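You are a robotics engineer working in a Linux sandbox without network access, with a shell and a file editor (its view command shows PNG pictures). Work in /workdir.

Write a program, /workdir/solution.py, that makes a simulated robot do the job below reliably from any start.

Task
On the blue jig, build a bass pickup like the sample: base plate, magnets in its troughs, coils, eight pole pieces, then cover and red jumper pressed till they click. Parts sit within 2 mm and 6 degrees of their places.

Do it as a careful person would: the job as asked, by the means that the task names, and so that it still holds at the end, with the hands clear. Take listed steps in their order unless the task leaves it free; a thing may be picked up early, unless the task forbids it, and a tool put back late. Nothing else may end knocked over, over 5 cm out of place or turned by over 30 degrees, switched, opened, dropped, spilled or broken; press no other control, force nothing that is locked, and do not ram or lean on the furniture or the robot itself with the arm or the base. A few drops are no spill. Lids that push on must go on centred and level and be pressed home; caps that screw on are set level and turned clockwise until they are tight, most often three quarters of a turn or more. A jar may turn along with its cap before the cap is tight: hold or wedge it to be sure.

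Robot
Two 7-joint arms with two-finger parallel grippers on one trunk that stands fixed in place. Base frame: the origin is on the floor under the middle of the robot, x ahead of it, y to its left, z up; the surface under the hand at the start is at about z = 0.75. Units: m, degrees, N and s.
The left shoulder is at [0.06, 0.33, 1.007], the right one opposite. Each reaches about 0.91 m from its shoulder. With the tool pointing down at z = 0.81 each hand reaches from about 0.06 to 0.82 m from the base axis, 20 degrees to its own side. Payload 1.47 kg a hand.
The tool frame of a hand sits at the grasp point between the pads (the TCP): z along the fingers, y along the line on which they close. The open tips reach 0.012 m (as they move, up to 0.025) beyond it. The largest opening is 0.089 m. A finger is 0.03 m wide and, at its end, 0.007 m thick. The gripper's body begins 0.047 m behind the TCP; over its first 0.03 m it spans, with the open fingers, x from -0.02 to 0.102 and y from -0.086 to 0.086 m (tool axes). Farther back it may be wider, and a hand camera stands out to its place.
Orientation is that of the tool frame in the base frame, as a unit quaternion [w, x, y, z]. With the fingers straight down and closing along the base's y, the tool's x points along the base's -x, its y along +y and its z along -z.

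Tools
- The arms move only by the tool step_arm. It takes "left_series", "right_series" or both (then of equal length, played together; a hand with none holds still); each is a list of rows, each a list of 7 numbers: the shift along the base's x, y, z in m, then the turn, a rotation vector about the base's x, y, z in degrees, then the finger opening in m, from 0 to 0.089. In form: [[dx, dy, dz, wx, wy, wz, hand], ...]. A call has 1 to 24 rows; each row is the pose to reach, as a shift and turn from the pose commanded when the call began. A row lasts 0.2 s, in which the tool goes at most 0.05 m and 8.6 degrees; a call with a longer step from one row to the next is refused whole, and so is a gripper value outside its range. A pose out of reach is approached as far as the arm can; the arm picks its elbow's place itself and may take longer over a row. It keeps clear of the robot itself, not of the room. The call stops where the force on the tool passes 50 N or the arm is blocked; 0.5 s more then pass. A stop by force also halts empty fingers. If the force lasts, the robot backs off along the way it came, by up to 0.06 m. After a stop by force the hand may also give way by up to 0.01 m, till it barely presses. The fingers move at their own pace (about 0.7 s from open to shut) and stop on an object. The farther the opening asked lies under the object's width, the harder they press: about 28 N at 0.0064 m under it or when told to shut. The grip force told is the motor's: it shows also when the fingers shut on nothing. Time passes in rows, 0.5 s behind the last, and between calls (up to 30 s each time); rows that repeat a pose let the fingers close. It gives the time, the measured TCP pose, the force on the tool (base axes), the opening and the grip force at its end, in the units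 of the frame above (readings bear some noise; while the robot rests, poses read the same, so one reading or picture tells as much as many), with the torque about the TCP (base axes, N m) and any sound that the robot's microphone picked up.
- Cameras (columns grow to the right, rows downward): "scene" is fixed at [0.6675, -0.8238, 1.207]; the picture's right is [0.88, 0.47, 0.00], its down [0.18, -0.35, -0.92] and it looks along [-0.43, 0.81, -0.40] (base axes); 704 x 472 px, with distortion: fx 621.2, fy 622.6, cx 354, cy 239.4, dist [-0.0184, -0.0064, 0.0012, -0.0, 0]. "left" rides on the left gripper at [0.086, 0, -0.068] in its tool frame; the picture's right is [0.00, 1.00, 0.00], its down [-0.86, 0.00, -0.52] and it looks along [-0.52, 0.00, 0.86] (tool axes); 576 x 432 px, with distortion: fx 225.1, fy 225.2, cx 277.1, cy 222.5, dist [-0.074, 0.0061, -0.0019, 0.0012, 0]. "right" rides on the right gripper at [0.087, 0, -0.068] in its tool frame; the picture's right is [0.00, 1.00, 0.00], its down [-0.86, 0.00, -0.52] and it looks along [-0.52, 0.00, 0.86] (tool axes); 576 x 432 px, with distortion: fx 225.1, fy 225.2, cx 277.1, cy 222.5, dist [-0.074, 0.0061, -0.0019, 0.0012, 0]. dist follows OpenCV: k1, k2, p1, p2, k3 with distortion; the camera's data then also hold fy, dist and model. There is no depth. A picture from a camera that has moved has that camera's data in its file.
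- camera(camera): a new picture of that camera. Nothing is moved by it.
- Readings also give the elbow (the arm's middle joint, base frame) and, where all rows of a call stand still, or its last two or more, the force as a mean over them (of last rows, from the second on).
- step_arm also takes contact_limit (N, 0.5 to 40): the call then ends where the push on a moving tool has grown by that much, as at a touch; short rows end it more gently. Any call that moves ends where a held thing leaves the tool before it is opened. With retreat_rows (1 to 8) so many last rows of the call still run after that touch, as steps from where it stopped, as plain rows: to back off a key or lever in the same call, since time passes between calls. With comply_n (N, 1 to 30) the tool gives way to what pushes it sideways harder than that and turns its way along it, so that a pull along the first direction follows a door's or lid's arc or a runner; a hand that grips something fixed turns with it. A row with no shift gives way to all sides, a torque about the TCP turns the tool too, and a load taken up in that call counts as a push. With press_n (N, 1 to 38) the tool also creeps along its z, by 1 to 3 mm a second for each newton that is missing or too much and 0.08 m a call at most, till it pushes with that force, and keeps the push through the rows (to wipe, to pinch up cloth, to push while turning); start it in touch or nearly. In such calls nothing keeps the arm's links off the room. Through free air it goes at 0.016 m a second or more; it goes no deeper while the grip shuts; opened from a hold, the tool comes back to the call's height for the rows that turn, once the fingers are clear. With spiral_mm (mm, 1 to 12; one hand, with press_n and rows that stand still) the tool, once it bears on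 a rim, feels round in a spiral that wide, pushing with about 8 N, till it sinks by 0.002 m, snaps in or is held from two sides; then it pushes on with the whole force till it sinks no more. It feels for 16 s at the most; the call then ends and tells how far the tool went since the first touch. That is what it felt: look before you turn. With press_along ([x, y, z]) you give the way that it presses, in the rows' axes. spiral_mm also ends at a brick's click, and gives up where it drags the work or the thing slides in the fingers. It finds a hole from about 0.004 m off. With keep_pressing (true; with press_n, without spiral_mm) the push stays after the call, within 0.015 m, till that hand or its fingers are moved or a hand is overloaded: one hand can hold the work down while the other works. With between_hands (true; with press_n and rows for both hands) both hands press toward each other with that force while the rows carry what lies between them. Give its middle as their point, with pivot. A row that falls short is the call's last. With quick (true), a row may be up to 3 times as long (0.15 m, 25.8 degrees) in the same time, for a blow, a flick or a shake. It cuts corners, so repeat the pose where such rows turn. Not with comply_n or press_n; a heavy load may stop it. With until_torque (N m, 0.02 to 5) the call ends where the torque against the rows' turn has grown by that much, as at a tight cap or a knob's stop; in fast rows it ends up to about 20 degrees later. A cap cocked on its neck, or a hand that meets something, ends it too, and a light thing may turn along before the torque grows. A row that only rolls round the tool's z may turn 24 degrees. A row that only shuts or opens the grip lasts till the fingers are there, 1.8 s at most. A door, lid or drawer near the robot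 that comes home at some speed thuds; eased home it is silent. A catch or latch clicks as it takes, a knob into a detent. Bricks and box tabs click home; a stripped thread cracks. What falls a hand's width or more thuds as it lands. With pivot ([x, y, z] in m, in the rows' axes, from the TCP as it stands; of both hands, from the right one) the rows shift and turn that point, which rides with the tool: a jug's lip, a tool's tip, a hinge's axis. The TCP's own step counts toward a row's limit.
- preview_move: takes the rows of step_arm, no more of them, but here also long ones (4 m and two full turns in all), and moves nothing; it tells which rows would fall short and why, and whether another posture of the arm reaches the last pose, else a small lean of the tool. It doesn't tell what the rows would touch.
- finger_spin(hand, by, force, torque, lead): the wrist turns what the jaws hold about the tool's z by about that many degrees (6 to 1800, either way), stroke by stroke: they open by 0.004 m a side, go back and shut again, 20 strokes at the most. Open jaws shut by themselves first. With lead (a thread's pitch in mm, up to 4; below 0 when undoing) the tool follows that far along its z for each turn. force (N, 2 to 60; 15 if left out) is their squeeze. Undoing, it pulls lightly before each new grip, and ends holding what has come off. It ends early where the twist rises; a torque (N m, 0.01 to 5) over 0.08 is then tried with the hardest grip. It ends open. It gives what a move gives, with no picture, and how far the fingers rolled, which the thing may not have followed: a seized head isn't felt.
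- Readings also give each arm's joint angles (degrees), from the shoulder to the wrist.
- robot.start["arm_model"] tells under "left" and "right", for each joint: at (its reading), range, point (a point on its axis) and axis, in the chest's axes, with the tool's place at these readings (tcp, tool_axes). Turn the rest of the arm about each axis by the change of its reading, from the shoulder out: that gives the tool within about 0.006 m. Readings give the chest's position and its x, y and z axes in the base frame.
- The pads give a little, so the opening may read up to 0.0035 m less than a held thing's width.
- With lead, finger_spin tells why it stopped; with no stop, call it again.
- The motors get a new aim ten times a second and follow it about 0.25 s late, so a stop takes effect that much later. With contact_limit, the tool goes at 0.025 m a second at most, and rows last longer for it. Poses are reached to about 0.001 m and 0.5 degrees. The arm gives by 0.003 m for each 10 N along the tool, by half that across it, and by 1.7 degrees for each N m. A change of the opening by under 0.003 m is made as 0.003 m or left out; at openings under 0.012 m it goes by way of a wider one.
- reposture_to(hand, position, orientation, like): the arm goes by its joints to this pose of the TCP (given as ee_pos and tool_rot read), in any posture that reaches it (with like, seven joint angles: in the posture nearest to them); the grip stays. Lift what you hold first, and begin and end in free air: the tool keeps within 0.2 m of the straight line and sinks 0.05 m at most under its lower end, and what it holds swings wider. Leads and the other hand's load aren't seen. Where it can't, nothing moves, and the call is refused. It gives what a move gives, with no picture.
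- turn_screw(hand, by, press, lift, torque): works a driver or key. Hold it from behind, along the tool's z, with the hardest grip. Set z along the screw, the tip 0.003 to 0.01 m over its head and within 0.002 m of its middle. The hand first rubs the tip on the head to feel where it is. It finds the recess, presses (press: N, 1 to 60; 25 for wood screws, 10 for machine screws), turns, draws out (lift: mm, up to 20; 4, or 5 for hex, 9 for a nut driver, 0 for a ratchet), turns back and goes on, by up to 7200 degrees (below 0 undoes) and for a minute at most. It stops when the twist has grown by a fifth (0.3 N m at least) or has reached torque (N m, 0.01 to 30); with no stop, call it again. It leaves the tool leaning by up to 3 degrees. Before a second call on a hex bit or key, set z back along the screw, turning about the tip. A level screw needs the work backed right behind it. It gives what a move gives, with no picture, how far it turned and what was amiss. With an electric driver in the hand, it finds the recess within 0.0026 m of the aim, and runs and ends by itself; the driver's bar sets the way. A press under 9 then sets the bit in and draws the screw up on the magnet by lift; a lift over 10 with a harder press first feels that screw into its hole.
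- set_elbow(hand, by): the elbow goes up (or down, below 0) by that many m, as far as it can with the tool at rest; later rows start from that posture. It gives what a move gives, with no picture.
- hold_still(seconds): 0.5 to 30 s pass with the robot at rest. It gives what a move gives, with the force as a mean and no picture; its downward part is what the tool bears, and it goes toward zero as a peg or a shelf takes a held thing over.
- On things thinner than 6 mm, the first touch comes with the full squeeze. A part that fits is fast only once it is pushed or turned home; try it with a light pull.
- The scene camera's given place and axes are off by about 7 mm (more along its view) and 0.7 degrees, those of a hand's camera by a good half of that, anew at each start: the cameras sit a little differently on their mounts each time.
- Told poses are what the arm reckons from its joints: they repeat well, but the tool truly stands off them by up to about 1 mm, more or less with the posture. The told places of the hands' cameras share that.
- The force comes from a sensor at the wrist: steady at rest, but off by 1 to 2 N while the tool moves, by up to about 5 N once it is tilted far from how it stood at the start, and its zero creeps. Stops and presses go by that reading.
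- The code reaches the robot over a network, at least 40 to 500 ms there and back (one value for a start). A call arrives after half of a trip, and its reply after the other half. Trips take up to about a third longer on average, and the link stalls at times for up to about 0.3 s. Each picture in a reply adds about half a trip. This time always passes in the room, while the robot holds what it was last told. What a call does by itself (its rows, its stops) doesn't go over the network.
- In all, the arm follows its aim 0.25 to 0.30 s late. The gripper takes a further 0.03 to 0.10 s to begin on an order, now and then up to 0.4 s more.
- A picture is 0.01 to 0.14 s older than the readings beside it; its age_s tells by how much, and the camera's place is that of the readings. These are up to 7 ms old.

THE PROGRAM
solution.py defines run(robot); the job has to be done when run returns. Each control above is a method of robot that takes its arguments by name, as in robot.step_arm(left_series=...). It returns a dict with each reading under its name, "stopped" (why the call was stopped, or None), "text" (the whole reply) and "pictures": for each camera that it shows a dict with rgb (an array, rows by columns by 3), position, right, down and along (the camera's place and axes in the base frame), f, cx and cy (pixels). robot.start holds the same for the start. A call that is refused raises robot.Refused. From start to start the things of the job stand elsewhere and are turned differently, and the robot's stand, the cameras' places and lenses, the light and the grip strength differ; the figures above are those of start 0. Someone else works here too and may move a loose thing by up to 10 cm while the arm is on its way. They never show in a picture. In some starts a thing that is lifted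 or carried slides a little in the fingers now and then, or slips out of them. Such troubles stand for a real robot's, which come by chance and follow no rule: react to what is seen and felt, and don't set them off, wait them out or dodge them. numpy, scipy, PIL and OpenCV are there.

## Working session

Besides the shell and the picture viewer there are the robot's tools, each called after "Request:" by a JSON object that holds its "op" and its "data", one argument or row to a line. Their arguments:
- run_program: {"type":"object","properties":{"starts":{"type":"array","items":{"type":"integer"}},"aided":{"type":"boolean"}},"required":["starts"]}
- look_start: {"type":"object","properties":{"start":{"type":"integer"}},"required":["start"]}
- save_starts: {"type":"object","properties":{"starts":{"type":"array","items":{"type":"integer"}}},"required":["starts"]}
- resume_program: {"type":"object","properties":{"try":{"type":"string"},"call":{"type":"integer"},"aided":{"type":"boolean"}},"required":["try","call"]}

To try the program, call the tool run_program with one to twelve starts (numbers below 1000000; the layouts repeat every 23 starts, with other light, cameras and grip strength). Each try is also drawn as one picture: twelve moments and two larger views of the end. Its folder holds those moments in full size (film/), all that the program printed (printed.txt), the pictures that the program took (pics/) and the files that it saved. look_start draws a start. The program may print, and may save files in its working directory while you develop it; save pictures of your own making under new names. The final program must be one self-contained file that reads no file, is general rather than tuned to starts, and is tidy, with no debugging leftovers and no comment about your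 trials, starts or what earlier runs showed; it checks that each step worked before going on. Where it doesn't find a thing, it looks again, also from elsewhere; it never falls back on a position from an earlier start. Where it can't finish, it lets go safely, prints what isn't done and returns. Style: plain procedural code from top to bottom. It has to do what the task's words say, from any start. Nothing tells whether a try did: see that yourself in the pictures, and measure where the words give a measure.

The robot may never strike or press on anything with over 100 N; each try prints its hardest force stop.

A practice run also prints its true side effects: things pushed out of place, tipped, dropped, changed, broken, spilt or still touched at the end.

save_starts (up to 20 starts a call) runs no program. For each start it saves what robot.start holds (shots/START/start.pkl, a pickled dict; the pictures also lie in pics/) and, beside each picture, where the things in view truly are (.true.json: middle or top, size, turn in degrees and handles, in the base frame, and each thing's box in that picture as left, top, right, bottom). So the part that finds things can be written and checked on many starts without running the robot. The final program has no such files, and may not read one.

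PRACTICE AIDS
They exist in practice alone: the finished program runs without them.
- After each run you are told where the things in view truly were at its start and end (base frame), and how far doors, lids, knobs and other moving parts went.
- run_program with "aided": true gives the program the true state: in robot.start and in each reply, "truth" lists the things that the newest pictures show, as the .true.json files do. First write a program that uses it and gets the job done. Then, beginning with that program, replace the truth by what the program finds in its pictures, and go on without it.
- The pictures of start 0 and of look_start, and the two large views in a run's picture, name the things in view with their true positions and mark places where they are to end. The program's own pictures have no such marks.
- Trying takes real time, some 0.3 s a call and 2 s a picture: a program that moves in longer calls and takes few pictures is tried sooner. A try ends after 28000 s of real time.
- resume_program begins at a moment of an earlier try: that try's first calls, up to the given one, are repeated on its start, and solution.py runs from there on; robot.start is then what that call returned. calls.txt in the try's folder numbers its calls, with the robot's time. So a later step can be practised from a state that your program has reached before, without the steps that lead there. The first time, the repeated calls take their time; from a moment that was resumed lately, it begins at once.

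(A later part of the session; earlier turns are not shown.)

```bash
cd /workdir && cat src/e_locate.py src/f_plan.py
```

```text
# ---------------------------------------------------------------- locating a loose part

def look_at(hand, point):
    """Two close views of a spot, from either side."""
    over = pointing_at(hand, point, 0.085, spare=0.02)
    poses = [drawn_in(hand, raised(over @ frame(y=side))) for side in (-0.04, 0.04)]
    views = []
    for pose in sorted(poses, key=lambda pose: apart(pose, state["aim"][hand])):
        travel(hand, pose, OPEN)
        views.append(take_view(hand))
    return views


def view_from(hand, eye, point):
    """A view of a spot with the camera near `eye`, or None if the arm cannot bring it there."""
    options = []
    for yaw in bearing(hand, point) + np.arange(-150, 151, 15):
        for tilt in range(-30, 46, 15):
            pose = hand_frame(eye, yaw, tilt) @ frame(*-CAMERA_PLACE)
            pose = drawn_in(hand, raised(pose))
            place = apply(pose, CAMERA_PLACE)
            off_axis = np.degrees(np.arccos(unit(point - place) @ pose[:3, :3] @ CAMERA_AXIS))
            if reachable(hand, pose, -MM) and off_axis < 22 and norm(place - eye) < 0.06:
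                options.append((norm(place - eye) * 3000 + off_axis + abs(tilt) + norm(turn_between(state["aim"][hand], pose)) / 4, pose))
    if not options:
        return None
    travel(hand, min(options, key=lambda entry: entry[0])[1], OPEN)
    return take_view(hand)


def refine(part, views, pose):
    """Fits a part found by its shade; one that lies about flat is set level."""
    turn = 0.01 if part["round"] else 12 if is_small(part) else 4
    if is_small(part):
        fits = [fit(part["outline"], views, pose @ frame(yaw=yaw), (3, 3, 3, 0.01, 0.01, turn), (4, 3, 2, 2))
                for yaw in (range(0, 180, 30) if part is LYING_JUMPER else [0])]
    else:
        fits = [fit(part["outline"], views, pose, (3, 3, 4, part["size"][1] * 100, 5, turn), (10, 6, 3, 2, 2)),
                fit(part["outline"], views, level(pose), (5, 5, 0.3, 0.01, 0.01, turn), (14, 10, 6, 3, 2, 2))]
    pose, share = max(fits, key=lambda entry: entry[1])
    if np.abs(pose[2, :2]) @ part["size"][:2] / 2 < 0.0025:
        base = min((TABLE, TABLE + 0.009, TABLE + 0.012, TABLE + JIG_TOP), key=lambda z: abs(z - pose[2, 3]))
        base = base if abs(base - pose[2, 3]) < 0.0025 else pose[2, 3]
        pose, share = fit(part["outline"], views, level(pose, base), (1, 1, 0.6, 0.01, 0.01, turn / 3), (2, 2))
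    return pose, share


def terminal_first(views, pose):
    """Turns the plate's frame so that the grey washer of the terminal lies where the drawing has it."""
    washer = TERMINAL + circle(3.6) * MM
    turns = [pose, pose @ frame(yaw=180)]
    greyness = [min([mean_at([view], apply(turn, washer), lambda view: share_of(view, SILVER)) for view in views
                     if visible(view, apply(turn, washer)).mean() > 0.7] or [0.2]) for turn in turns]
    return turns[int(np.argmax(greyness))]


def hollowness(view, end):
    """How dark the middle of an end of the jumper is against its rim: near 1 at the closed end."""
    hole, wall = (mean_at([view], apply(end, circle(radius) * MM), lambda view: colours(view)[..., 0]) for radius in (0.8, 4.2))
    return hole / max(wall, 1)


def closed_end_first(hand, pose):
    """Looks into the lying jumper's ends and turns its frame so that the open one is toward -x; None if it cannot tell."""
    turns, hollows = [pose, pose @ frame(yaw=180)], [None, None]
    for k in np.argsort([apart(turn @ frame(-0.1), state["aim"][hand]) for turn in turns]):
        view = view_from(hand, apply(turns[k], [-0.11, 0, 0.135]), apply(pose, [0, 0, 0.006]))
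        if view is not None:
            seen, _ = fit(LYING_JUMPER["outline"], [view], turns[k], (2, 2, 0.3, 0.01, 0.01, 4), (4, 3, 2))
            hollows[k] = hollowness(view, seen @ LYING_JUMPER["upright"])
            if hollows[k] < 0.6:
                break
    return None if hollows == [None, None] else turns[int(np.argmin([0.8 if value is None else value for value in hollows]))]


def misses_at(pose):
    """How often the hand has come away empty from a place."""
    return sum(apart(pose, other) < 0.008 for other in state["missed"])


def off_jig(point):
    """How far a point lies outside the jig's footprint (below 0 inside)."""
    return float(beyond(JIG, apply(inverse(state["bench"]), point)))


def lost_near(pose, distance):
    return any(norm(pose[:2, 3] - lost[:2]) < distance for lost in state["lost"])


def loose(part, pose):
    """Whether a sighting can be a loose part: it rests on something, it is none of the things that stay where they are,
    and the hand has not missed it time and again."""
    outside, height = off_jig(pose[:3, 3]), pose[2, 3] - TABLE
    if not (0.008 if outside < 0 else -0.008) < height < (0.045 if outside < part["size"][0] / 2 else 0.013 if is_small(part) else 0.025):
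        return False
    for fixture, place, _ in state["fixtures"]:
        distance = beyond(fixture, apply(inverse(place), pose[:3, 3]))
        if fixture["name"] == part["name"]:
            if distance < 0.004 and (is_small(part) or abs(pose[:3, 0] @ place[:3, 0]) > 0.99):
                return False
        elif distance < 0 and (fixture is STAND or (fixture is PIN and is_small(part))):
            return False
    return misses_at(pose) < 3


def spills_over(part, views, pose):
    """How much of the band round a part has its shade too, as it would on a larger thing of that colour."""
    bands = [silhouette(view, *body(part, pose, 0.005)) & ~silhouette(view, *body(part, pose, 0.0015)) for view in views]
    return max(share_of(view, *part["shades"])[band].sum() / max(band.sum(), 1) for view, band in zip(views, bands))


def leads(kinds, views, centre, half_length, half_width, bases=None):
    """Loose parts of some kinds that the views may show, as (score, part, pose)."""
    found = [(score, part, pose) for part in kinds for score, pose in search(part, views, centre, half_length, half_width, bases)]
    return sorted([entry for entry in found if loose(*entry[1:])], key=lambda entry: -entry[0])


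def credibility(part, views, pose, score, share):
    """Rates a fit by its scores for shade and for edges: 2 for a loose part whose pose is known, 1 for one that
    seems to lean on something, 0 for anything else."""
    if not loose(part, pose) or (part["shades"][0] is RED and spills_over(part, views, pose) > 0.08):
        return 0
    if part is LYING_POLE:
        among_parts = np.all(np.abs(apply(inverse(state["bench"]), pose[:3, 3])[:2]) < WORK_AREA)
        return 2 * (score > 0.7 and (among_parts or lost_near(pose, 0.25)))
    if part is LEANING_COIL:
        return int(score > 0.45 and off_jig(pose[:3, 3]) < 0)
    if share > 0.42 and score + share > 1.12 and slant(pose) < 25:
        return 2
    return int(not is_small(part) and score > 0.55 and score + share > 0.95)


def best_sighting(kinds, views, point):
    """The likeliest loose part round a spot, as (kind, pose, whether the pose is sure), or None.

    An unsure one counts only near a place where a part got lost. A large one on the jig is in the way and comes first.
    """
    reach, ranked = 0.05 + kinds[0]["size"][0], []
    bases = (0, 6, 12, 17, 22, 28, 36) if off_jig(point) < 0.05 else (0, 6, 12)
    found = leads(kinds, views, frame(*point), reach, reach, bases if len(views) > 1 else None)[:4]
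    if kinds[0] is COIL and state["lost"]:
        found += leads([LEANING_COIL], views, state["bench"], 0.12, 0.08, (17, 22, 28))[:1]
    for score, part, pose in found:
        pose, share = (pose, 0) if part is LEANING_COIL else refine(part, views, pose)
        rating, near = credibility(part, views, pose, score, share), lost_near(pose, 0.13)
        if rating == 2 or (rating and near):
            merit = score + (0.7 if part is LYING_POLE else share) - 6 * norm(pose[:2, 3] - point[:2])
            ranked.append(((near and off_jig(pose[:3, 3]) < 0 and not is_small(part), rating, merit), part, pose, rating == 2))
    return max(ranked, key=lambda entry: entry[0])[1:] if ranked else None


def inspect(kinds, point):
    """Looks closely at a spot; a small part may show from one side only. Returns what `best_sighting` does."""
    hand = nearer_hand(point)
    views = look_at(hand, point)
    state["tried"].append(point)
    groups = [views] + [[view] for view in views] * is_small(kinds[0])
    found = next(filter(None, (best_sighting(kinds, group, point) for group in groups)), None)
    if found is None:
        carve(views, point, 0.1)
        return None
    part, pose, sure = found
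    state["tried"].append(pose[:3, 3])
    carve(views, pose[:3, 3], 0.1, without=body(part, pose @ frame(z=0.002 * (part is PLATE)), 0.002))
    underside = plan_grid(pose, *(part["size"][:2] / 2 - 0.002), CELL / 2)
    state["heights"][cells(underside)] = np.where(underside[..., 2] > TABLE + 0.004, underside[..., 2] - TABLE, 0)
    if part is PLATE:
        pose = terminal_first(views, pose)
    if part is JUMPER and max(hollowness(view, pose @ frame(z=part["size"][2])) for view in views) < 0.7:
        part = UPTURNED_JUMPER
    if part is LYING_JUMPER:
        pose = closed_end_first(hand, pose)
    return None if pose is None else (part, pose, sure)


def untried(found, least, count):
    """The spots of the best few leads that have had no close look yet."""
    spots = (pose[:3, 3] for score, _, pose in sorted(found, key=lambda entry: -entry[0]) if score > least)
    return itertools.islice((spot for spot in spots if all(norm(spot[:2] - point[:2]) > 0.012 for point in state["tried"])), count)


def survey_leads(kinds, surveys):
    """The spots that are worth a close look; the more surveys it has taken, the fainter they may be."""
    area = (0.58, 0.27) if surveys else WORK_AREA
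    yield from untried(leads(kinds, state["survey"], state["bench"], *area), 0.66 - 0.1 * surveys, 3)
    if surveys and is_small(kinds[0]):
        yield from untried([entry for view in state["survey"] for entry in leads(kinds, [view], view["tool"], 0.13, 0.13)], 0.7, 12)


def spots_to_try(kinds, hint):
    """Where to look for a part: where it was last seen, then round about, then by new looks over the whole bench,
    and last where the hand has missed it time and again."""
    for point in itertools.chain([] if hint is None else [hint], survey_leads(kinds, 0), state["lost"][-1:]):
        yield point
        views = look_down_at([point + [x, y, 0] for x, y in ((-0.05, -0.07), (0.06, -0.07), (0.06, 0.07), (-0.05, 0.07))], 0.14)
        yield from untried(leads(kinds, views, frame(*point), 0.2, 0.2), 0.4, 1)
    for surveys in (1, 2):
        survey(wide=surveys > 1)
        yield from survey_leads(kinds, surveys)
    shunned, state["missed"] = state["missed"][-1:], []
    yield from (pose[:3, 3] for pose in shunned)
# ---------------------------------------------------------------- choosing grips
# A plan holds a hand, the tool's pose on the part at the pick (`take`) and once the fingers have shut (`grip`),
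# the fingers' opening, and the tool's pose for setting the part down (`put`), or None if it goes on the jig.
# A plan with a `drag` draws the part along by that much, with the shut fingers on its top.

HOUSING_CORNERS = (0.101, 0.05, -0.068), (0.02, 0.075, -0.047), (-0.027, 0.075, -0.045), (-0.066, 0.055, -0.097), (-0.135, 0.05, -0.207)
HOUSING = np.array([[x, y, z] for start, end in zip(HOUSING_CORNERS, HOUSING_CORNERS[1:])
                    for x, half, z in np.linspace(start, end, 6) for y in np.linspace(-half, half, 11)])


def grip_on(part, yaw, tilt, floor, inset=None, offset=0.0):
    """The tool in a part's frame. The pads' lowest corner is `floor` above its underside and `inset` off the middle
    of the grip, which lies `offset` toward the camera."""
    depth, slope = part["size"][2] - floor, np.tan(np.radians(max(abs(tilt), 1)))
    if inset is None:
        inset = min(depth * (1 / slope - slope) / 3, 0.015)
    side = 1 if tilt >= 0 else -1
    corner = apply(frame(yaw=yaw), [offset - side * inset, 0, floor])
    return hand_frame(corner, yaw, tilt) @ frame(side * 0.015, 0, -tip_length(part["size"][int(yaw % 180 == 0)] - 0.002))


def clash(tool, width, gap, ground=TABLE):
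    """How many points of the hand would be inside things that stand higher than the ground under the part.
    Those of its housing count threefold."""
    across = np.arange(width / 2 + 0.002, gap / 2 + 0.0105, 0.002)
    fingers = np.meshgrid(np.linspace(-0.017, 0.017, 10), np.r_[across, -across],
                          tip_length(width) - np.array([0, 0.005, 0.01, 0.016, 0.024, 0.034]))
    points = apply(tool, np.vstack([HOUSING, np.reshape(fingers, (3, -1)).T]))
    heights = heights_at(points)
    inside = (heights > ground - TABLE + 0.004) & (heights + MM > points[:, 2] - TABLE)
    return float(inside.sum() + 2 * inside[:len(HOUSING)].sum())


def hindrance(plan, pose):
    """The cost of what stands in the way of a pick, and of its having failed before."""
    tool = pose @ plan["take"]
    failed = sum(hand == plan["hand"] and apart(tool, other) < 0.012 and norm(turn_between(tool, other)) < 10
                 for hand, other in state["failed"])
    return clash(tool, plan["width"], plan["gap"], pose[2, 3]) * (1 + 4 * len(state["failed"])) + 25 * failed


def opening_for(width, skew=0.0):
    skew = np.radians(abs(skew))
    return min((width + 0.03 * np.sin(skew)) / np.cos(skew) + 0.009 + 0.01 * skew, OPEN)


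def awkwardness(hand, tool):
    """A small cost for poses near the limits of the arm, or None beyond them."""
    span, roll = posture(hand, tool)
    if not (0.2 < span < FULL_STRETCH - 0.003 and roll > 4):
        return None
    return max(span - 0.625, 0) * 400 + max(40 - roll, 0) / 5


def spins(part):
    """The turns that leave a part the same."""
    return range(0, 360, 15) if part["round"] else (0,) if part is PLATE or part is LYING_JUMPER else (0, 180)


def final_grips(job, latitude=25):
    """The grips with which a hand can bring a part to its place, as (cost, hand, grip), cheapest first."""
    part, grips = job["part"], []
    for hand in HANDS:
        for yaw in (0, 180):
            for tilt in (0, 8, -8, 12, -12, 17, -17):
                grip = grip_on(part, yaw, tilt, job["floor"], offset=-job["offset"] if yaw else job["offset"])
                cost = awkwardness(hand, state["jig"][hand] @ job["place"] @ grip)
                if cost is not None:
                    grips.append((cost + abs(tilt) ** 1.5, hand, grip))
    grips.sort(key=lambda entry: entry[0])
    return [(cost - grips[0][0], hand, grip) for cost, hand, grip in grips if cost < grips[0][0] + latitude]


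def crowding(pose, halves):
    """How many points of an area round a pose are taken up by things that stand higher than it."""
    return int(np.sum(heights_at(plan_grid(pose, *halves, 0.004)) > pose[2, 3] - TABLE + 0.004))


def ways_out(part, pose):
    """Shifts that bring a part to bare table, as (cost, shift), cheapest first."""
    halves, ways = part["size"][:2] / 2, []
    for way in range(0, 360, 30):
        direction, blocked = (level(pose) @ frame(yaw=way))[:3, 0], 0
        repeats = sum(direction @ unit(earlier) > 0.8 for earlier in state["drags"])
        for distance in np.arange(0.01, 0.085, 0.01):
            blocked = max(blocked, crowding(shifted(level(pose, pose[2, 3]), direction * distance), halves - 0.002))
            if distance > 0.015:
                end = shifted(level(pose), direction * distance)
                cost = 2 * blocked + crowding(end, halves + [0.004, 0.014]) / 2 + 250 * distance + 150 * apart(end, state["bench"])
                ways.append((cost + 40 * repeats, direction * distance))
    return sorted(ways, key=lambda entry: entry[0])


def drags(part, pose):
    """Plans that draw a part out of a tight or a leaning place, as (cost, plan), cheapest first."""
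    top, ways, plans = apply(pose, [0, 0, part["size"][2]]), ways_out(part, pose)[:30], []
    for hand, yaw, tilt in itertools.product(HANDS, range(0, 360, 30), (0, 20, 34, 48)):
        tool = hand_frame(top, heading(pose[:3, 0]) + yaw, tilt) @ frame(0.015 * (tilt > 0), 0, -tip_length(0))
        plan = {"hand": hand, "take": inverse(pose) @ tool, "width": 0.0, "gap": 0.0}
        strain = awkwardness(hand, tool)
        for cost, shift in ways if strain is not None else ():
            if awkwardness(hand, shifted(tool, shift - UP * (pose[2, 3] - TABLE))) is not None:
                blocked = hindrance(plan, pose) + clash(shifted(tool, shift), 0.0, 0.0, pose[2, 3])
                plans.append((cost + strain + blocked + tilt / 2 + 5 * (yaw % 180 > 0), {**plan, "drag": shift}))
                break
    return [] if is_small(part) else sorted(plans, key=lambda entry: entry[0])


def next_steps(job, part, pose):
    """Picks that lead straight on, to the jig or to the part's right side; as (cost, plan), cheapest first."""
    width, plans = part["size"][1], []
    grips = [(0, hand, grip_on(part, 180, *part["righting"][0])) for hand in HANDS] if part["righting"] else job["grips"]
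    for cost, hand, grip in grips:
        for spin in spins(part):
            take = frame(yaw=spin) @ grip
            strain = awkwardness(hand, pose @ take)
            if strain is not None:
                plan = {"hand": hand, "take": take, "grip": grip, "width": width, "gap": opening_for(width), "put": None}
                plans.append((cost + strain + hindrance(plan, pose) + 3 * (hand != state["busy"]), plan))
    return sorted(plans, key=lambda entry: entry[0])


def fetching_grips(part):
    """Grips that merely move a part, as (cost, take, grip, width, opening).

    The hand leans for reach, comes askew so that the part turns as the fingers shut, holds it by a mere end,
    or takes the plate by a pin.
    """
    floor = 0.004 if part["round"] else 0.0 if part is PLATE else 0.001
    skews = range(0, 180, 15) if part["round"] else range(-48, 49, 12) if not is_small(part) and part["size"][1] < 0.03 else (-12, 0, 12)
    for tilt in (0, 10, 20, 27, 34, 41, 48, 54, -10, -20, -30):
        for yaw in (0, 180) if part["round"] or part["size"][0] > 0.08 else (0, 90, 180, 270):
            width, span = part["size"][[1, 0] if yaw % 180 == 0 else [0, 1]]
            offsets = [0.0] + [0.015, 0.03] * int(span > 0.05) + [span / 2 + 0.006] * int(tilt == 0 and span < 0.095)
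            for offset in {sign * offset for offset in offsets for sign in (-1, 1)}:
                grip = grip_on(part, yaw, tilt, floor, offset=offset)
                pivot = frame(yaw=yaw) @ frame(offset * (span > 0.05))
                for skew in skews if width < 0.06 else (0,):
                    askew = 0 if part["round"] else abs(skew)
                    cost = abs(tilt) / 2 + (askew + abs(offset) / MM / 2) * (3 if part is PLATE else 1) + 10 * (width > 0.06)
                    take = pivot @ frame(yaw=skew) @ inverse(pivot) @ grip
                    yield cost, take, grip, width, opening_for(width, askew)
                    if askew == 0:
                        yield cost + 10, take, grip, width, max(width + 0.004, NARROW)
        for x, y in COIL_PINS if part is PLATE and tilt >= 0 else ():
            for yaw in (50, 70, 90, 110, 130, 230, 250, 270, 290, 310):
                grip = frame(x - np.sign(x) * MM, y) @ grip_on(PIN, yaw, tilt, 0.0052)
                yield 50 + tilt / 2 + abs(yaw % 180 - 90) / 2, grip, grip, 0.0024, NARROW


def fetches(part, pose):
    """The picks in reach that merely move a part, as (cost, plan), cheapest first."""
    plans = [(cost + strain, {"hand": hand, "take": take, "grip": grip, "width": width, "gap": gap})
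             for cost, take, grip, width, gap in fetching_grips(part) for hand in HANDS
             if (strain := awkwardness(hand, pose @ take)) is not None]
    plans = sorted(plans, key=lambda entry: entry[0])[:600]
    return sorted([(cost + hindrance(plan, pose), plan) for cost, plan in plans], key=lambda entry: entry[0])


def free_spots(part, near):
    """Level poses where a part has bare table around it, the handiest first. The plate may also lie across the jig."""
    half = part["size"][:2] / 2 + (0.02 if is_small(part) else 0.009)
    room = np.vstack([plan_grid(frame(), *halves, 0.006).reshape(-1, 3) for halves in (half, (0.02, part["size"][1] / 2 + 0.016))])
    table = plan_grid(state["bench"], 0.48, 0.16, 0.016).reshape(-1, 3)
    areas = [(table[heights_at(table) == 0], range(0, 180, 15), 0.004)]
    if part is PLATE:
        areas.append((plan_grid(state["bench"] @ frame(z=JIG_TOP), 0.008, 0.016, 0.008).reshape(-1, 3), (75, 90, 105), 0.016))
    spots = []
    for places, yaws, ground in areas:
        for yaw in np.add(yaws, heading(state["bench"][:3, 0])):
            blocked = np.sum(heights_at(places[:, None] + apply(frame(yaw=yaw), room)) > ground, 1)
            costs = norm(places - near) * 50 + norm(places - state["bench"][:3, 3]) * 50 + blocked * 20
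            spots += [(cost, place, yaw + turn) for cost, place in zip(costs[blocked < 2], places[blocked < 2]) for turn in (0, 180)]
    return [frame(*place, yaw=yaw) for _, place, yaw in sorted(spots, key=lambda entry: entry[0])[:4000]]


def tipping_put(part, plan, spot):
    """The tool's pose for letting a part go over a spot so that it tips onto its next side."""
    _, tilt, roll = part["righting"]
    put = hand_frame([0, 0, 0], heading(spot[:3, 0]), tilt) @ frame(roll=roll)
    held = put @ inverse(plan["grip"])
    middle = body(part, held)[0][:3, 3]
    bottom = min(middle[2] - np.abs(held[2, :3]) @ part["size"] / 2, lowest(put, plan["width"]))
    return shifted(put, spot[:3, 3] - [*middle[:2], bottom])


def best_put(job, part, plan, start, spots):
    """The cheapest way to set down what a plan holds so that the work can go on, as (cost, tool pose)."""
    hand, options = plan["hand"], []
    for rank, spot in enumerate(spots):
        put = tipping_put(part, plan, spot) if "tips" in plan else spot @ plan["grip"]
        strain = awkwardness(hand, put)
        if strain is None or clash(put, plan["width"], plan["gap"], spot[2, 3]) > 2:
            continue
        following = next_steps(job, job["part"] if "tips" in plan else part, spot)
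        if following:
            options.append((strain + following[0][0] + rank / 40 + norm(turn_between(start, put)) / 20, put))
        if len(options) > (6 if is_small(job["part"]) and (part["round"] or "tips" in plan) else 40):
            break
    return min(options, key=lambda entry: entry[0]) if options else None


def moves(job, part, pose):
    """The best few plans that take a part in the fingers, as (cost, plan), cheapest first."""
    onward = next_steps(job, part, pose)
    if part["righting"]:
        choices, picks = [], [(cost, {**plan, "tips": True}) for cost, plan in onward[:2]]
    elif onward and onward[0][0] < 35:
        return onward[:1]
    else:
        choices, picks = onward[:1], []
    spots, tried = free_spots(job["part"], pose[:3, 3]), []
    for cost, plan in sorted(picks + [(cost + 30, plan) for cost, plan in fetches(part, pose)], key=lambda entry: entry[0]):
        if len(tried) > 8 or any(total < cost for total, _ in choices):
            break
        if "tips" in plan or not any(hand == plan["hand"] and np.allclose(grip[:3, :3], plan["grip"][:3, :3]) for hand, grip in tried):
            tried += [(plan["hand"], plan["grip"])] * ("tips" not in plan)
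            found = best_put(job, part, plan, pose @ plan["take"], spots)
            if found is not None:
                choices.append((cost + found[0] / 2, {**plan, "put": found[1]}))
    return sorted(choices, key=lambda entry: entry[0])


def choose(job, part, pose, sure):
    """The best plan for a loose part, or None. Slanting grips on the jig are allowed only where nothing else will do."""
    if (not sure or misses_at(pose) > 1) and (plans := drags(part, pose)):
        return plans[0][1]
    for latitude in (25, np.inf):
        job["grips"] = final_grips(job, latitude)
        if choices := moves(job, part, pose):
            break
    if not choices or (misses_at(pose) and hindrance(choices[0][1], pose) > 60):
        choices += [(cost + 70, plan) for cost, plan in drags(part, pose)[:1]]
    return min(choices, key=lambda entry: entry[0])[1] if choices else None


def next_move(job, hint):
    """Finds a loose part for a job and plans its next move. Returns its kind, its pose and the plan, or None."""
    for point in spots_to_try(job["kinds"], hint):
        found = inspect(job["kinds"], point)
        if found and (plan := choose(job, *found)):
            return found[0], found[1], plan
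    return None
```

```bash
cd /workdir && cat src/g_act.py src/h_main.py
```

```text
# ---------------------------------------------------------------- picking up, setting down and seating

def settle(hand, goal):
    """Goes to a pose close by and takes out what the arm misses it by."""
    move(hand, goal, rest=2)
    for _ in range(2):
        miss = goal[:3, 3] - measured(hand)[:3, 3]
        if 0.45 * MM < norm(miss[:2]) < 0.003:
            move(hand, shifted(state["aim"][hand], 0.6 * miss), rest=1)


def lower(hand, height, limit=4):
    """Feels straight down to a height of the TCP. Returns how far above it the hand ended."""
    start = state["aim"][hand]
    drop = measured(hand)[2, 3] - height
    depths = np.r_[np.arange(0, drop - 0.007, 0.004)[1:], np.arange(max(drop - 0.007, MM), drop, MM), drop]
    play(hand, [shifted(start, -UP * depth) for depth in depths], contact_limit=limit)
    return measured(hand)[2, 3] - height


def press(hand, force, poses=None):
    """Pushes down with a force, standing still or moving through some poses."""
    return play(hand, poses or [state["aim"][hand]] * 10, press_n=force, press_along=[0, 0, -1])


def latched():
    """Whether the last sound of a catch was its click, and not its coming loose."""
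    return max(state["heard"].rfind("snap"), state["heard"].rfind("click")) > state["heard"].rfind("pop")


def press_home(hand, forces):
    """Pushes harder and harder until a catch clicks or the hand sinks away, then eases off."""
    height = measured(hand)[2, 3]
    for force in forces:
        if latched() or measured(hand)[2, 3] < height - 0.005 or press(hand, force):
            break
    press(hand, 2)


def wiggle(hand, goal, reach):
    """Slides a held part to and fro round its place under a light push, so that it drops in."""
    path = [(0, 0), (1, 0), (-1, 0), (-1, 0.45), (1, 0.45), (1, -0.45), (-1, -0.45), (0, 0)]
    centre = shifted(goal, UP * (state["aim"][hand][2, 3] - goal[2, 3]))
    along = np.cross(centre[:3, 1], UP)
    stops = [shifted(centre, reach * (x * along + y * centre[:3, 1])) for x, y in path]
    poses = [pose for start, end in zip(stops, stops[1:]) for pose in rows_between(hand, start, end, 0.51 * reach)]
    press(hand, 4, stops[:1] * 2 + poses + stops[-1:] * 2)


def feel_top(hand, part, pose, grip):
    """Touches a part's top with the fingertips, held as in a grip; on a coil they go either side of the bores.
    Returns how far above its expected height the top is."""
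    gap = NARROW if part is COIL else 0.0
    touching = pose @ shifted(grip, UP * (part["size"][2] - lowest(grip, gap)))
    set_fingers(hand, gap)
    move(hand, shifted(touching, UP * 0.009))
    return lower(hand, touching[2, 3] - 0.004, limit=3) - 0.004


def holding(hand, width):
    return finger_gap(hand) > max(width - 0.004, 0.0008)


def let_go(hand, width):
    """Opens the fingers a little and draws them up along their pads."""
    set_fingers(hand, max(width + 0.0035, NARROW))
    pose = state["aim"][hand]
    move(hand, drawn_in(hand, shifted(pose, 0.022 * unit(UP - pose[2, 1] * pose[:3, 1]))), step=0.01)


def pick(plan, part, pose):
    """Takes a part after a last look at it. Returns the tool's pose on the part, or None if the hand does not have it."""
    hand, width, flat = plan["hand"], plan["width"], slant(pose) < 1
    hover = drawn_in(hand, shifted(pose @ plan["take"], UP * (part["size"][2] + (0.022 if part is PLATE else 0.009))))
    stopped = travel(hand, hover, plan["gap"])
    if twisted(hand):
        stopped = travel(hand, hover, plan["gap"])
    if stopped:
        return None
    tilt = 0.01 if flat else 0.5
    seen, share = fit(part["outline"], [take_view(hand)], pose, (1.5, 1.5, 0.2, tilt, tilt, 0.01 if part["round"] else 1.5), (5, 3, 2, 2))
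    if share < (0.15 if part is LYING_POLE else 0.35) or apart(seen, pose) > 0.005:
        return None
    goal = seen @ plan["take"]
    if plan["put"] is None and (part is MAGNET or part is COIL):
        excess = feel_top(hand, part, seen, plan["take"])
        if abs(excess) > 0.003:
            return None
        goal[2, 3] += excess
        rise(hand, 0.004)
        set_fingers(hand, plan["gap"])
    move(hand, drawn_in(hand, shifted(goal, UP * (min(hover[2, 3] - 0.004, state["aim"][hand][2, 3]) - goal[2, 3]))))
    if flat and part is PLATE and width > 0.005:
        above_touch = lowest(goal, plan["gap"]) - seen[2, 3]
        if lower(hand, goal[2, 3] - above_touch - 0.004, limit=3) > 0.0068:
            return None
        goal[2, 3] = measured(hand)[2, 3] + above_touch
        move(hand, shifted(state["aim"][hand], UP * (above_touch + 0.0002)))
    elif lower(hand, goal[2, 3]) > 0.002:
        return None
    set_fingers(hand, 0.0)
    miss = inverse(goal) @ measured(hand)
    if not holding(hand, width) or (plan["put"] is None and finger_gap(hand) > width + 0.003):
        return None
    if rise(hand, 0.012) or not holding(hand, width):
        return None
    return plan["grip"] @ frame(miss[0, 3], 0, miss[2, 3], pitch=turn_between(np.eye(4), miss)[1])


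def drag(plan, pose):
    """Feels for a part's top with the shut fingers and draws it along under a light push."""
    hand, touching = plan["hand"], pose @ plan["take"]
    if not travel(hand, drawn_in(hand, shifted(touching, UP * 0.024)), 0.0):
        move(hand, shifted(touching, UP * 0.02))
        depths = np.arange(0.0015, 0.02 + min(0.008, apply(touching, [0, 0, tip_length(0)])[2] - TABLE - 0.002), 0.0015)
        if play(hand, [shifted(state["aim"][hand], -UP * depth) for depth in depths], contact_limit=3):
            start = state["aim"][hand]
            path = rows_between(hand, start, shifted(start, plan["drag"]), 0.004)
            play(hand, [start] * 2 + path, press_n=3, press_along=[0, 0, -1], comply_n=8)
        rise(hand, 0.025)


def set_down(hand, put, width):
    """Carries a part to a free spot and leaves it there. Returns whether it stayed in the hand on the way."""
    if not carry(hand, shifted(put, UP * 0.012), 0.004 if width > 0.005 else 0.025):
        move(hand, shifted(put, UP * 0.008))
    held = holding(hand, width)
    if held:
        lower(hand, put[2, 3] - 0.003, limit=3)
    let_go(hand, width)
    return held


def sight_jig(view, landmarks, blockers):
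    """Where a view shows the jig, moved as far as the landmarks on it have shifted."""
    jig, _ = fit(JIG["outline"], [view], state["jig"][view["hand"]], (1.5, 1.5, 0.4, 0.15, 0.15, 0.4), (4, 3, 2), blockers)
    return jig if landmarks is None else fit(landmarks, [view], jig, (0.7, 0.7, 0.01, 0.01, 0.01, 0.5), (4, 3, 2), blockers)[0]


def line_up(job, hand, grip):
    """Looks at the held part and at its place in one picture. Returns the tool's pose for that place."""
    part, view = job["part"], take_view(hand)
    expected, turn = view["tool"] @ inverse(grip), 0.02 if part["round"] else 1
    held, share = fit(part["outline"], [view], expected, (2, 0.5, 0.4 if part["round"] else 1.2, 0.3 * turn, 3 * turn, 0.6 * turn))
    if norm(turn_between(expected, held)) < 1.5 and abs(held[2, 3] - expected[2, 3]) < 0.0016:
        held, share = fit(part["outline"], [view], expected, (0.7, 0.4, 0.3, 0.1 * turn, 0.15 * turn, 0.4 * turn), (4, 3, 2))
    held = held if share > 0.4 else expected
    jig = sight_jig(view, job["landmarks"], [body(part, held, 0.002)])
    return level(jig, jig[2, 3]) @ job["place"] @ inverse(held) @ view["tool"]


def seat(job, hand, grip):
    """Brings a held part over its place and feels it in. Returns whether it went down.

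    Where the fingertips let it enter only a little, it is first set on the edge, to feel it drop from there.
    """
    width, entry = job["part"]["size"][1], job["entry"]
    goal = state["jig"][hand] @ job["place"] @ grip
    if carry(hand, shifted(goal, UP * job["hover"]), job["floor"]):
        return False
    state["heard"] = ""
    for reach in (0.0016, 0.0024, 0.0034):
        goal = line_up(job, hand, grip)
        if apart(goal, measured(hand)) > 0.003 or norm(turn_between(measured(hand), goal)) > 1.5:
            move(hand, shifted(goal, UP * job["hover"]), rest=2)
            goal = line_up(job, hand, grip)
        bottom = goal[2, 3] + max(0, state["jig"][hand][2, 3] + JIG_TOP + job["clear"] - lowest(goal, width - 0.002))
        edge_height = goal[2, 3] + entry
        aside = state["jig"][hand][:3, 1] * np.sign(job["place"][1, 3]) * 0.002 * (edge_height - bottom < 0.0035)
        settle(hand, shifted(goal, UP * (entry + 0.0025) + aside))
        centre = shifted(state["aim"][hand], -aside)
        lower(hand, bottom - 0.002)
        enough = measured(hand)[2, 3] - 0.0009 if aside.any() else bottom + min(0.45 * (edge_height - bottom), 0.004 if job["clicks"] else 0.003)
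        if holding(hand, width) and measured(hand)[2, 3] > enough:
            wiggle(hand, centre, reach)
        if not holding(hand, width):
            return False
        if measured(hand)[2, 3] < enough:
            if job["clicks"]:
                press_home(hand, (10, 14, 18, 22, 26))
            return True
        move(hand, shifted(state["aim"][hand], UP * (goal[2, 3] + job["hover"] - state["aim"][hand][2, 3])), step=0.01, rest=2)
    return False


def bedded(job, hand, grip):
    """Feels whether a part lies right down in its place, and slides it in with the fingertips where it does not."""
    place = state["jig"][hand] @ job["place"]
    for reach in (0.0016, 0.0026, 0.0036, None):
        excess = feel_top(hand, job["part"], place, grip)
        if excess > 0.0011 and reach:
            wiggle(hand, place @ grip, reach)
        rise(hand, 0.009)
        if excess <= 0.0011:
            return excess > -0.0018
    return False


def push_home(job, hand):
    """Presses a part that sits in its place with the fingertips: the cover on both ends, the jumper on its top."""
    part = job["part"]
    gap, yaws = (0.07, (90, 270)) if part is COVER else (0.0, (0, 180))
    top = apply(state["jig"][hand] @ job["place"], [job["offset"], 0, part["size"][2]])
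    for tilt in (0, 4, 8, 12):
        for yaw in np.add(yaws, heading((state["jig"][hand] @ job["place"])[:3, 0])):
            tool = hand_frame(top, yaw, tilt) @ frame(z=-tip_length(gap))
            if awkwardness(hand, tool) is not None and not travel(hand, shifted(tool, UP * 0.012), gap):
                if lower(hand, tool[2, 3] - 0.004) > 0.001:
                    press_home(hand, (14, 20, 26, 32, 37))
                return rise(hand, 0.022)
    return None


def views_of_jig(hand):
    """Two views of the work, their cameras' places corrected by where they show it."""
    jig = state["jig"][hand]
    return [{**view, "told": jig @ inverse(sight_jig(view, None, ())) @ view["told"]}
            for view in look_at(hand, apply(jig, [0, 0, 0.02]))]


def sighted(job, views):
    """A part's pose on the jig if the views show it lying level in its place, else None."""
    part, place = job["part"], job["place"]
    expected, turn = state["jig"][views[0]["hand"]] @ place, 0.01 if part["round"] else 2
    if part is POLE:
        return place if mean_at(views, apply(expected, (circle(1) + 14 * UP) * MM), lambda view: colours(view)[..., 2]) > 50 else None
    if part is MAGNET:
        spine = apply(expected, np.linspace([-34, 0, 5], [34, 0, 5], 18) * MM)
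        return place if mean_at(views, spine, lambda view: share_of(view, STEEL, BLACK)) > 0.6 else None
    pose, share = fit(part["outline"], views, expected, (2, 2, 2, turn / 2, turn, turn), (5, 3, 2, 2))
    miss = inverse(expected) @ pose
    roll, pitch, yaw = np.abs(turn_between(np.eye(4), miss))
    lift = miss[2, 3] + np.radians([pitch, roll]) @ part["size"][:2] / 2
    if share < (0.25 if latched() else 0.4) or norm(miss[:2, 3]) > 0.003 or yaw > 3 or not -0.003 < lift < 0.0036:
        return None
    return place @ level(miss, 0)


def secure(job, hand, grip):
    """Checks a part that the hand hovers over, and presses it down or home where need be.

    Returns its pose on the jig, or None if it is not in its place.
    """
    if job["part"] is POLE:
        return sighted(job, [take_view(hand)])
    place = sighted(job, views_of_jig(hand)) if job["clicks"] or bedded(job, hand, grip) else None
    if place is not None and job["clicks"] and not latched():
        push_home(job, hand)
        return sighted(job, views_of_jig(hand)) if latched() else None
    return place


def note(job, place):
    """Records where on the jig a part lies, or with None that its place is empty."""
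    state["fixtures"] = [entry for entry in state["fixtures"] if entry[1] is not job["pose"]]
    job["fitted"], job["pose"] = place, None if place is None else state["bench"] @ place
    if place is not None:
        state["fixtures"].append((job["part"], job["pose"], place[2, 3] + job["part"]["size"][2]))


def carry_out(job, part, pose, plan):
    """Takes a loose part one move further. Returns where it was last, and whether all went as planned."""
    hand, width = plan["hand"], plan["width"]
    grip = None if "drag" in plan else pick(plan, part, pose)
    if grip is None:
        state["failed"].append((hand, pose @ plan["take"]))
        state["missed"].append(pose)
        if "drag" in plan:
            drag(plan, pose)
            state["drags"].append(plan["drag"])
        else:
            let_go(hand, plan["gap"] - 0.0035)
        return pose[:3, 3] + plan.get("drag", 0), False
    if plan["put"] is not None:
        planned = set_down(hand, plan["put"], width)
    elif planned := seat(job, hand, grip):
        let_go(hand, width)
        note(job, secure(job, hand, grip))
        return (state["bench"] @ job["place"])[:3, 3], job["fitted"] is not None
    elif holding(hand, width):
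        aside = best_put(job, part, plan, state["aim"][hand], free_spots(part, pose[:3, 3]))
        set_down(hand, pose @ plan["take"] if aside is None else aside[1], width)
    return level(measured(hand) @ inverse(grip))[:3, 3], planned


def check_for_fallen(jobs):
    """Looks whether a part has ended in one of the empty places by itself, and makes sure of it."""
    views = views_of_jig(state["busy"])
    for job in jobs:
        if job["fitted"] is None and sighted(job, views) is not None:
            for _, hand, grip in final_grips(job)[:1]:
                hover = shifted(state["jig"][hand] @ job["place"] @ grip, UP * (job["part"]["size"][2] + 0.012))
                if not travel(hand, drawn_in(hand, hover), NARROW):
                    note(job, secure(job, hand, grip))


def fit_one(job, jobs):
    """Finds a part, moves it until a hand can take it well, and puts it in its place. Returns whether that worked."""
    state.update(heard="", failed=[], missed=[], drags=[])
    hint = None
    for _ in range(14):
        found = final_grips(job) and next_move(job, hint)
        if not found:
            break
        hint, planned = carry_out(job, *found)
        if not planned:
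            state["lost"].append(hint)
            if off_jig(hint) < 0.08:
                check_for_fallen(jobs)
        if job["fitted"] is not None:
            return True
    return False


def fit_all(name, jobs):
    """Fits the parts of one step and looks them over once more. Returns whether all of them are in place."""
    state["lost"] = []
    for _ in range(3):
        for job in jobs:
            if any(other["fitted"] is not None for other in jobs):
                job.update(job["beside"])
            if job["fitted"] is None and not fit_one(job, jobs):
                return False
        views = views_of_jig(state["busy"]) if len(jobs) > 1 else None
        for job in jobs if views else ():
            note(job, sighted(job, views))
        if all(job["fitted"] is not None for job in jobs):
            state["left"].remove(name)
            return True
        state["lost"].append(state["bench"][:3, 3])
    return False


# ---------------------------------------------------------------- the job

def begin(robot):
    start = robot.start
    state.update(robot=robot, reading=start, heard="", busy=None, fixtures=[], jig={})
    state["left"] = ["base plate", "magnets", "coils", "pole pieces", "cover", "red jumper"]
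    state["shoulder"] = {hand: np.add(start["chest position"], start["arm_model"][hand]["point"][0]) for hand in HANDS}
    state["aim"] = {hand: measured(hand) for hand in HANDS}
    state["gap"] = {hand: OPEN for hand in HANDS}
    state["mount"] = {hand: np.eye(4) for hand in HANDS}
    state["gain"] = {hand: np.ones(3, np.float32) for hand in HANDS}
    state["heights"] = np.full(plan_grid(frame(), *BENCH, CELL).shape[:2], CLUTTER)


def prepare():
    """Finds the jig, calibrates both hands on it and looks over the bench. Returns whether that worked."""
    for _ in range(3):
        jig = find_jig()
        for hand in HANDS:
            park(hand)
        if jig is not None and all(calibrate(hand, jig) for hand in HANDS):
            break
    else:
        return False
    jig = state["bench"] = level((state["jig"]["left"] + state["jig"]["right"]) / 2)
    survey()
    state["fixtures"] = [(JIG, jig, JIG_TOP)] + [(PIN, jig @ frame(side * 0.056, -side * 0.013), 0.025) for side in (-1, 1)]
    for _, pose in search(SAMPLE, state["survey"], jig, *BENCH, least=0.3)[:1]:
        state["fixtures"].append((STAND, shifted(pose, -0.014 * jig[:3, 1]), 0.035))
    return True


def step(kinds, place, landmarks, floor, entry, clear=0.0, hover=None, clicks=False, offset=0.0, beside=None):
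    """One part to be fitted. Heights in mm: the fingertips hold it `floor` above its underside and stay `clear` above the jig;
    it begins to engage `entry` above its place. `beside` has the heights that hold once its neighbour is in."""
    heights = {"floor": floor, "entry": entry, "clear": clear, "hover": hover or entry + 4, "offset": offset}
    return {"part": kinds[0], "kinds": kinds, "place": place, "landmarks": landmarks, "clicks": clicks, "fitted": None, "pose": None,
            "beside": {key: value * MM for key, value in (beside or {}).items()}, **{key: value * MM for key, value in heights.items()}}


def build():
    """Fits the parts in their order. Each place follows from where the parts under it are seen."""
    base = step([PLATE], frame(z=JIG_TOP), None, floor=0, entry=8)
    if not fit_all("base plate", [base]):
        return
    plate, landmarks = base["fitted"], carried(base["fitted"], PLATE["outline"])
    state["fixtures"] += [(PIN, base["pose"] @ frame(x, y), JIG_TOP + 0.012) for x, y in COIL_PINS + [TERMINAL[:2]]]

    magnets = [step([MAGNET, SIDE_MAGNET, SHADED_MAGNET], plate @ frame(0, y * MM, 2 * MM), landmarks,
                    floor=1.6, entry=2, clear=4, hover=13) for y in (11.25, -11.25)]
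    if not fit_all("magnets", magnets):
        return

    coils = [step([COIL, SIDE_COIL], plate @ frame(0, y * MM, 7 * MM), landmarks,
                  floor=2, entry=5, clear=7, hover=16, beside={"floor": 9.3, "clear": 20}) for y in (11.5, -11.5)]
    if not fit_all("coils", coils):
        return

    poles = []
    for coil, k in itertools.product(coils, range(len(BORES))):
        marks = carried(coil["fitted"], coil_outline(BORES[k:]))
        poles.append(step([POLE, LYING_POLE], coil["fitted"] @ frame(BORES[k][0] * MM), marks, floor=8, entry=13, clear=20, hover=21))
    if not fit_all("pole pieces", poles):
        return

    views = views_of_jig(state["busy"])
    middle = np.mean([coil["fitted"] if (seen := sighted(coil, views)) is None else seen for coil in coils], 0)
    cover = step([COVER, EMPTY_COVER], level(middle, JIG_TOP + 4.6 * MM), None, floor=5, entry=16, clear=4, hover=25, clicks=True)
    if not fit_all("cover", [cover]):
        return

    fit_all("red jumper", [step([JUMPER, LYING_JUMPER], plate @ frame(*TERMINAL[:2], 5.5 * MM), landmarks,
                                floor=5, entry=7.5, clear=4, hover=19.5, clicks=True, offset=8)])


def clear_away():
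    """Sets down what a hand may still hold and takes both hands away from the work."""
    for hand in sorted(HANDS, key=lambda hand: hand != state["busy"]):
        if state["gap"][hand] == 0 and holding(hand, 0):
            lower(hand, TABLE + 0.012, limit=3)
            let_go(hand, finger_gap(hand))
        park(hand)


def run(robot):
    begin(robot)
    try:
        if prepare():
            build()
    except robot.Refused as refusal:
        print("The robot refused a move:", refusal)
    clear_away()
    print("Not done: " + ", ".join(state["left"]) + "." if state["left"] else "The pickup is built.")
```

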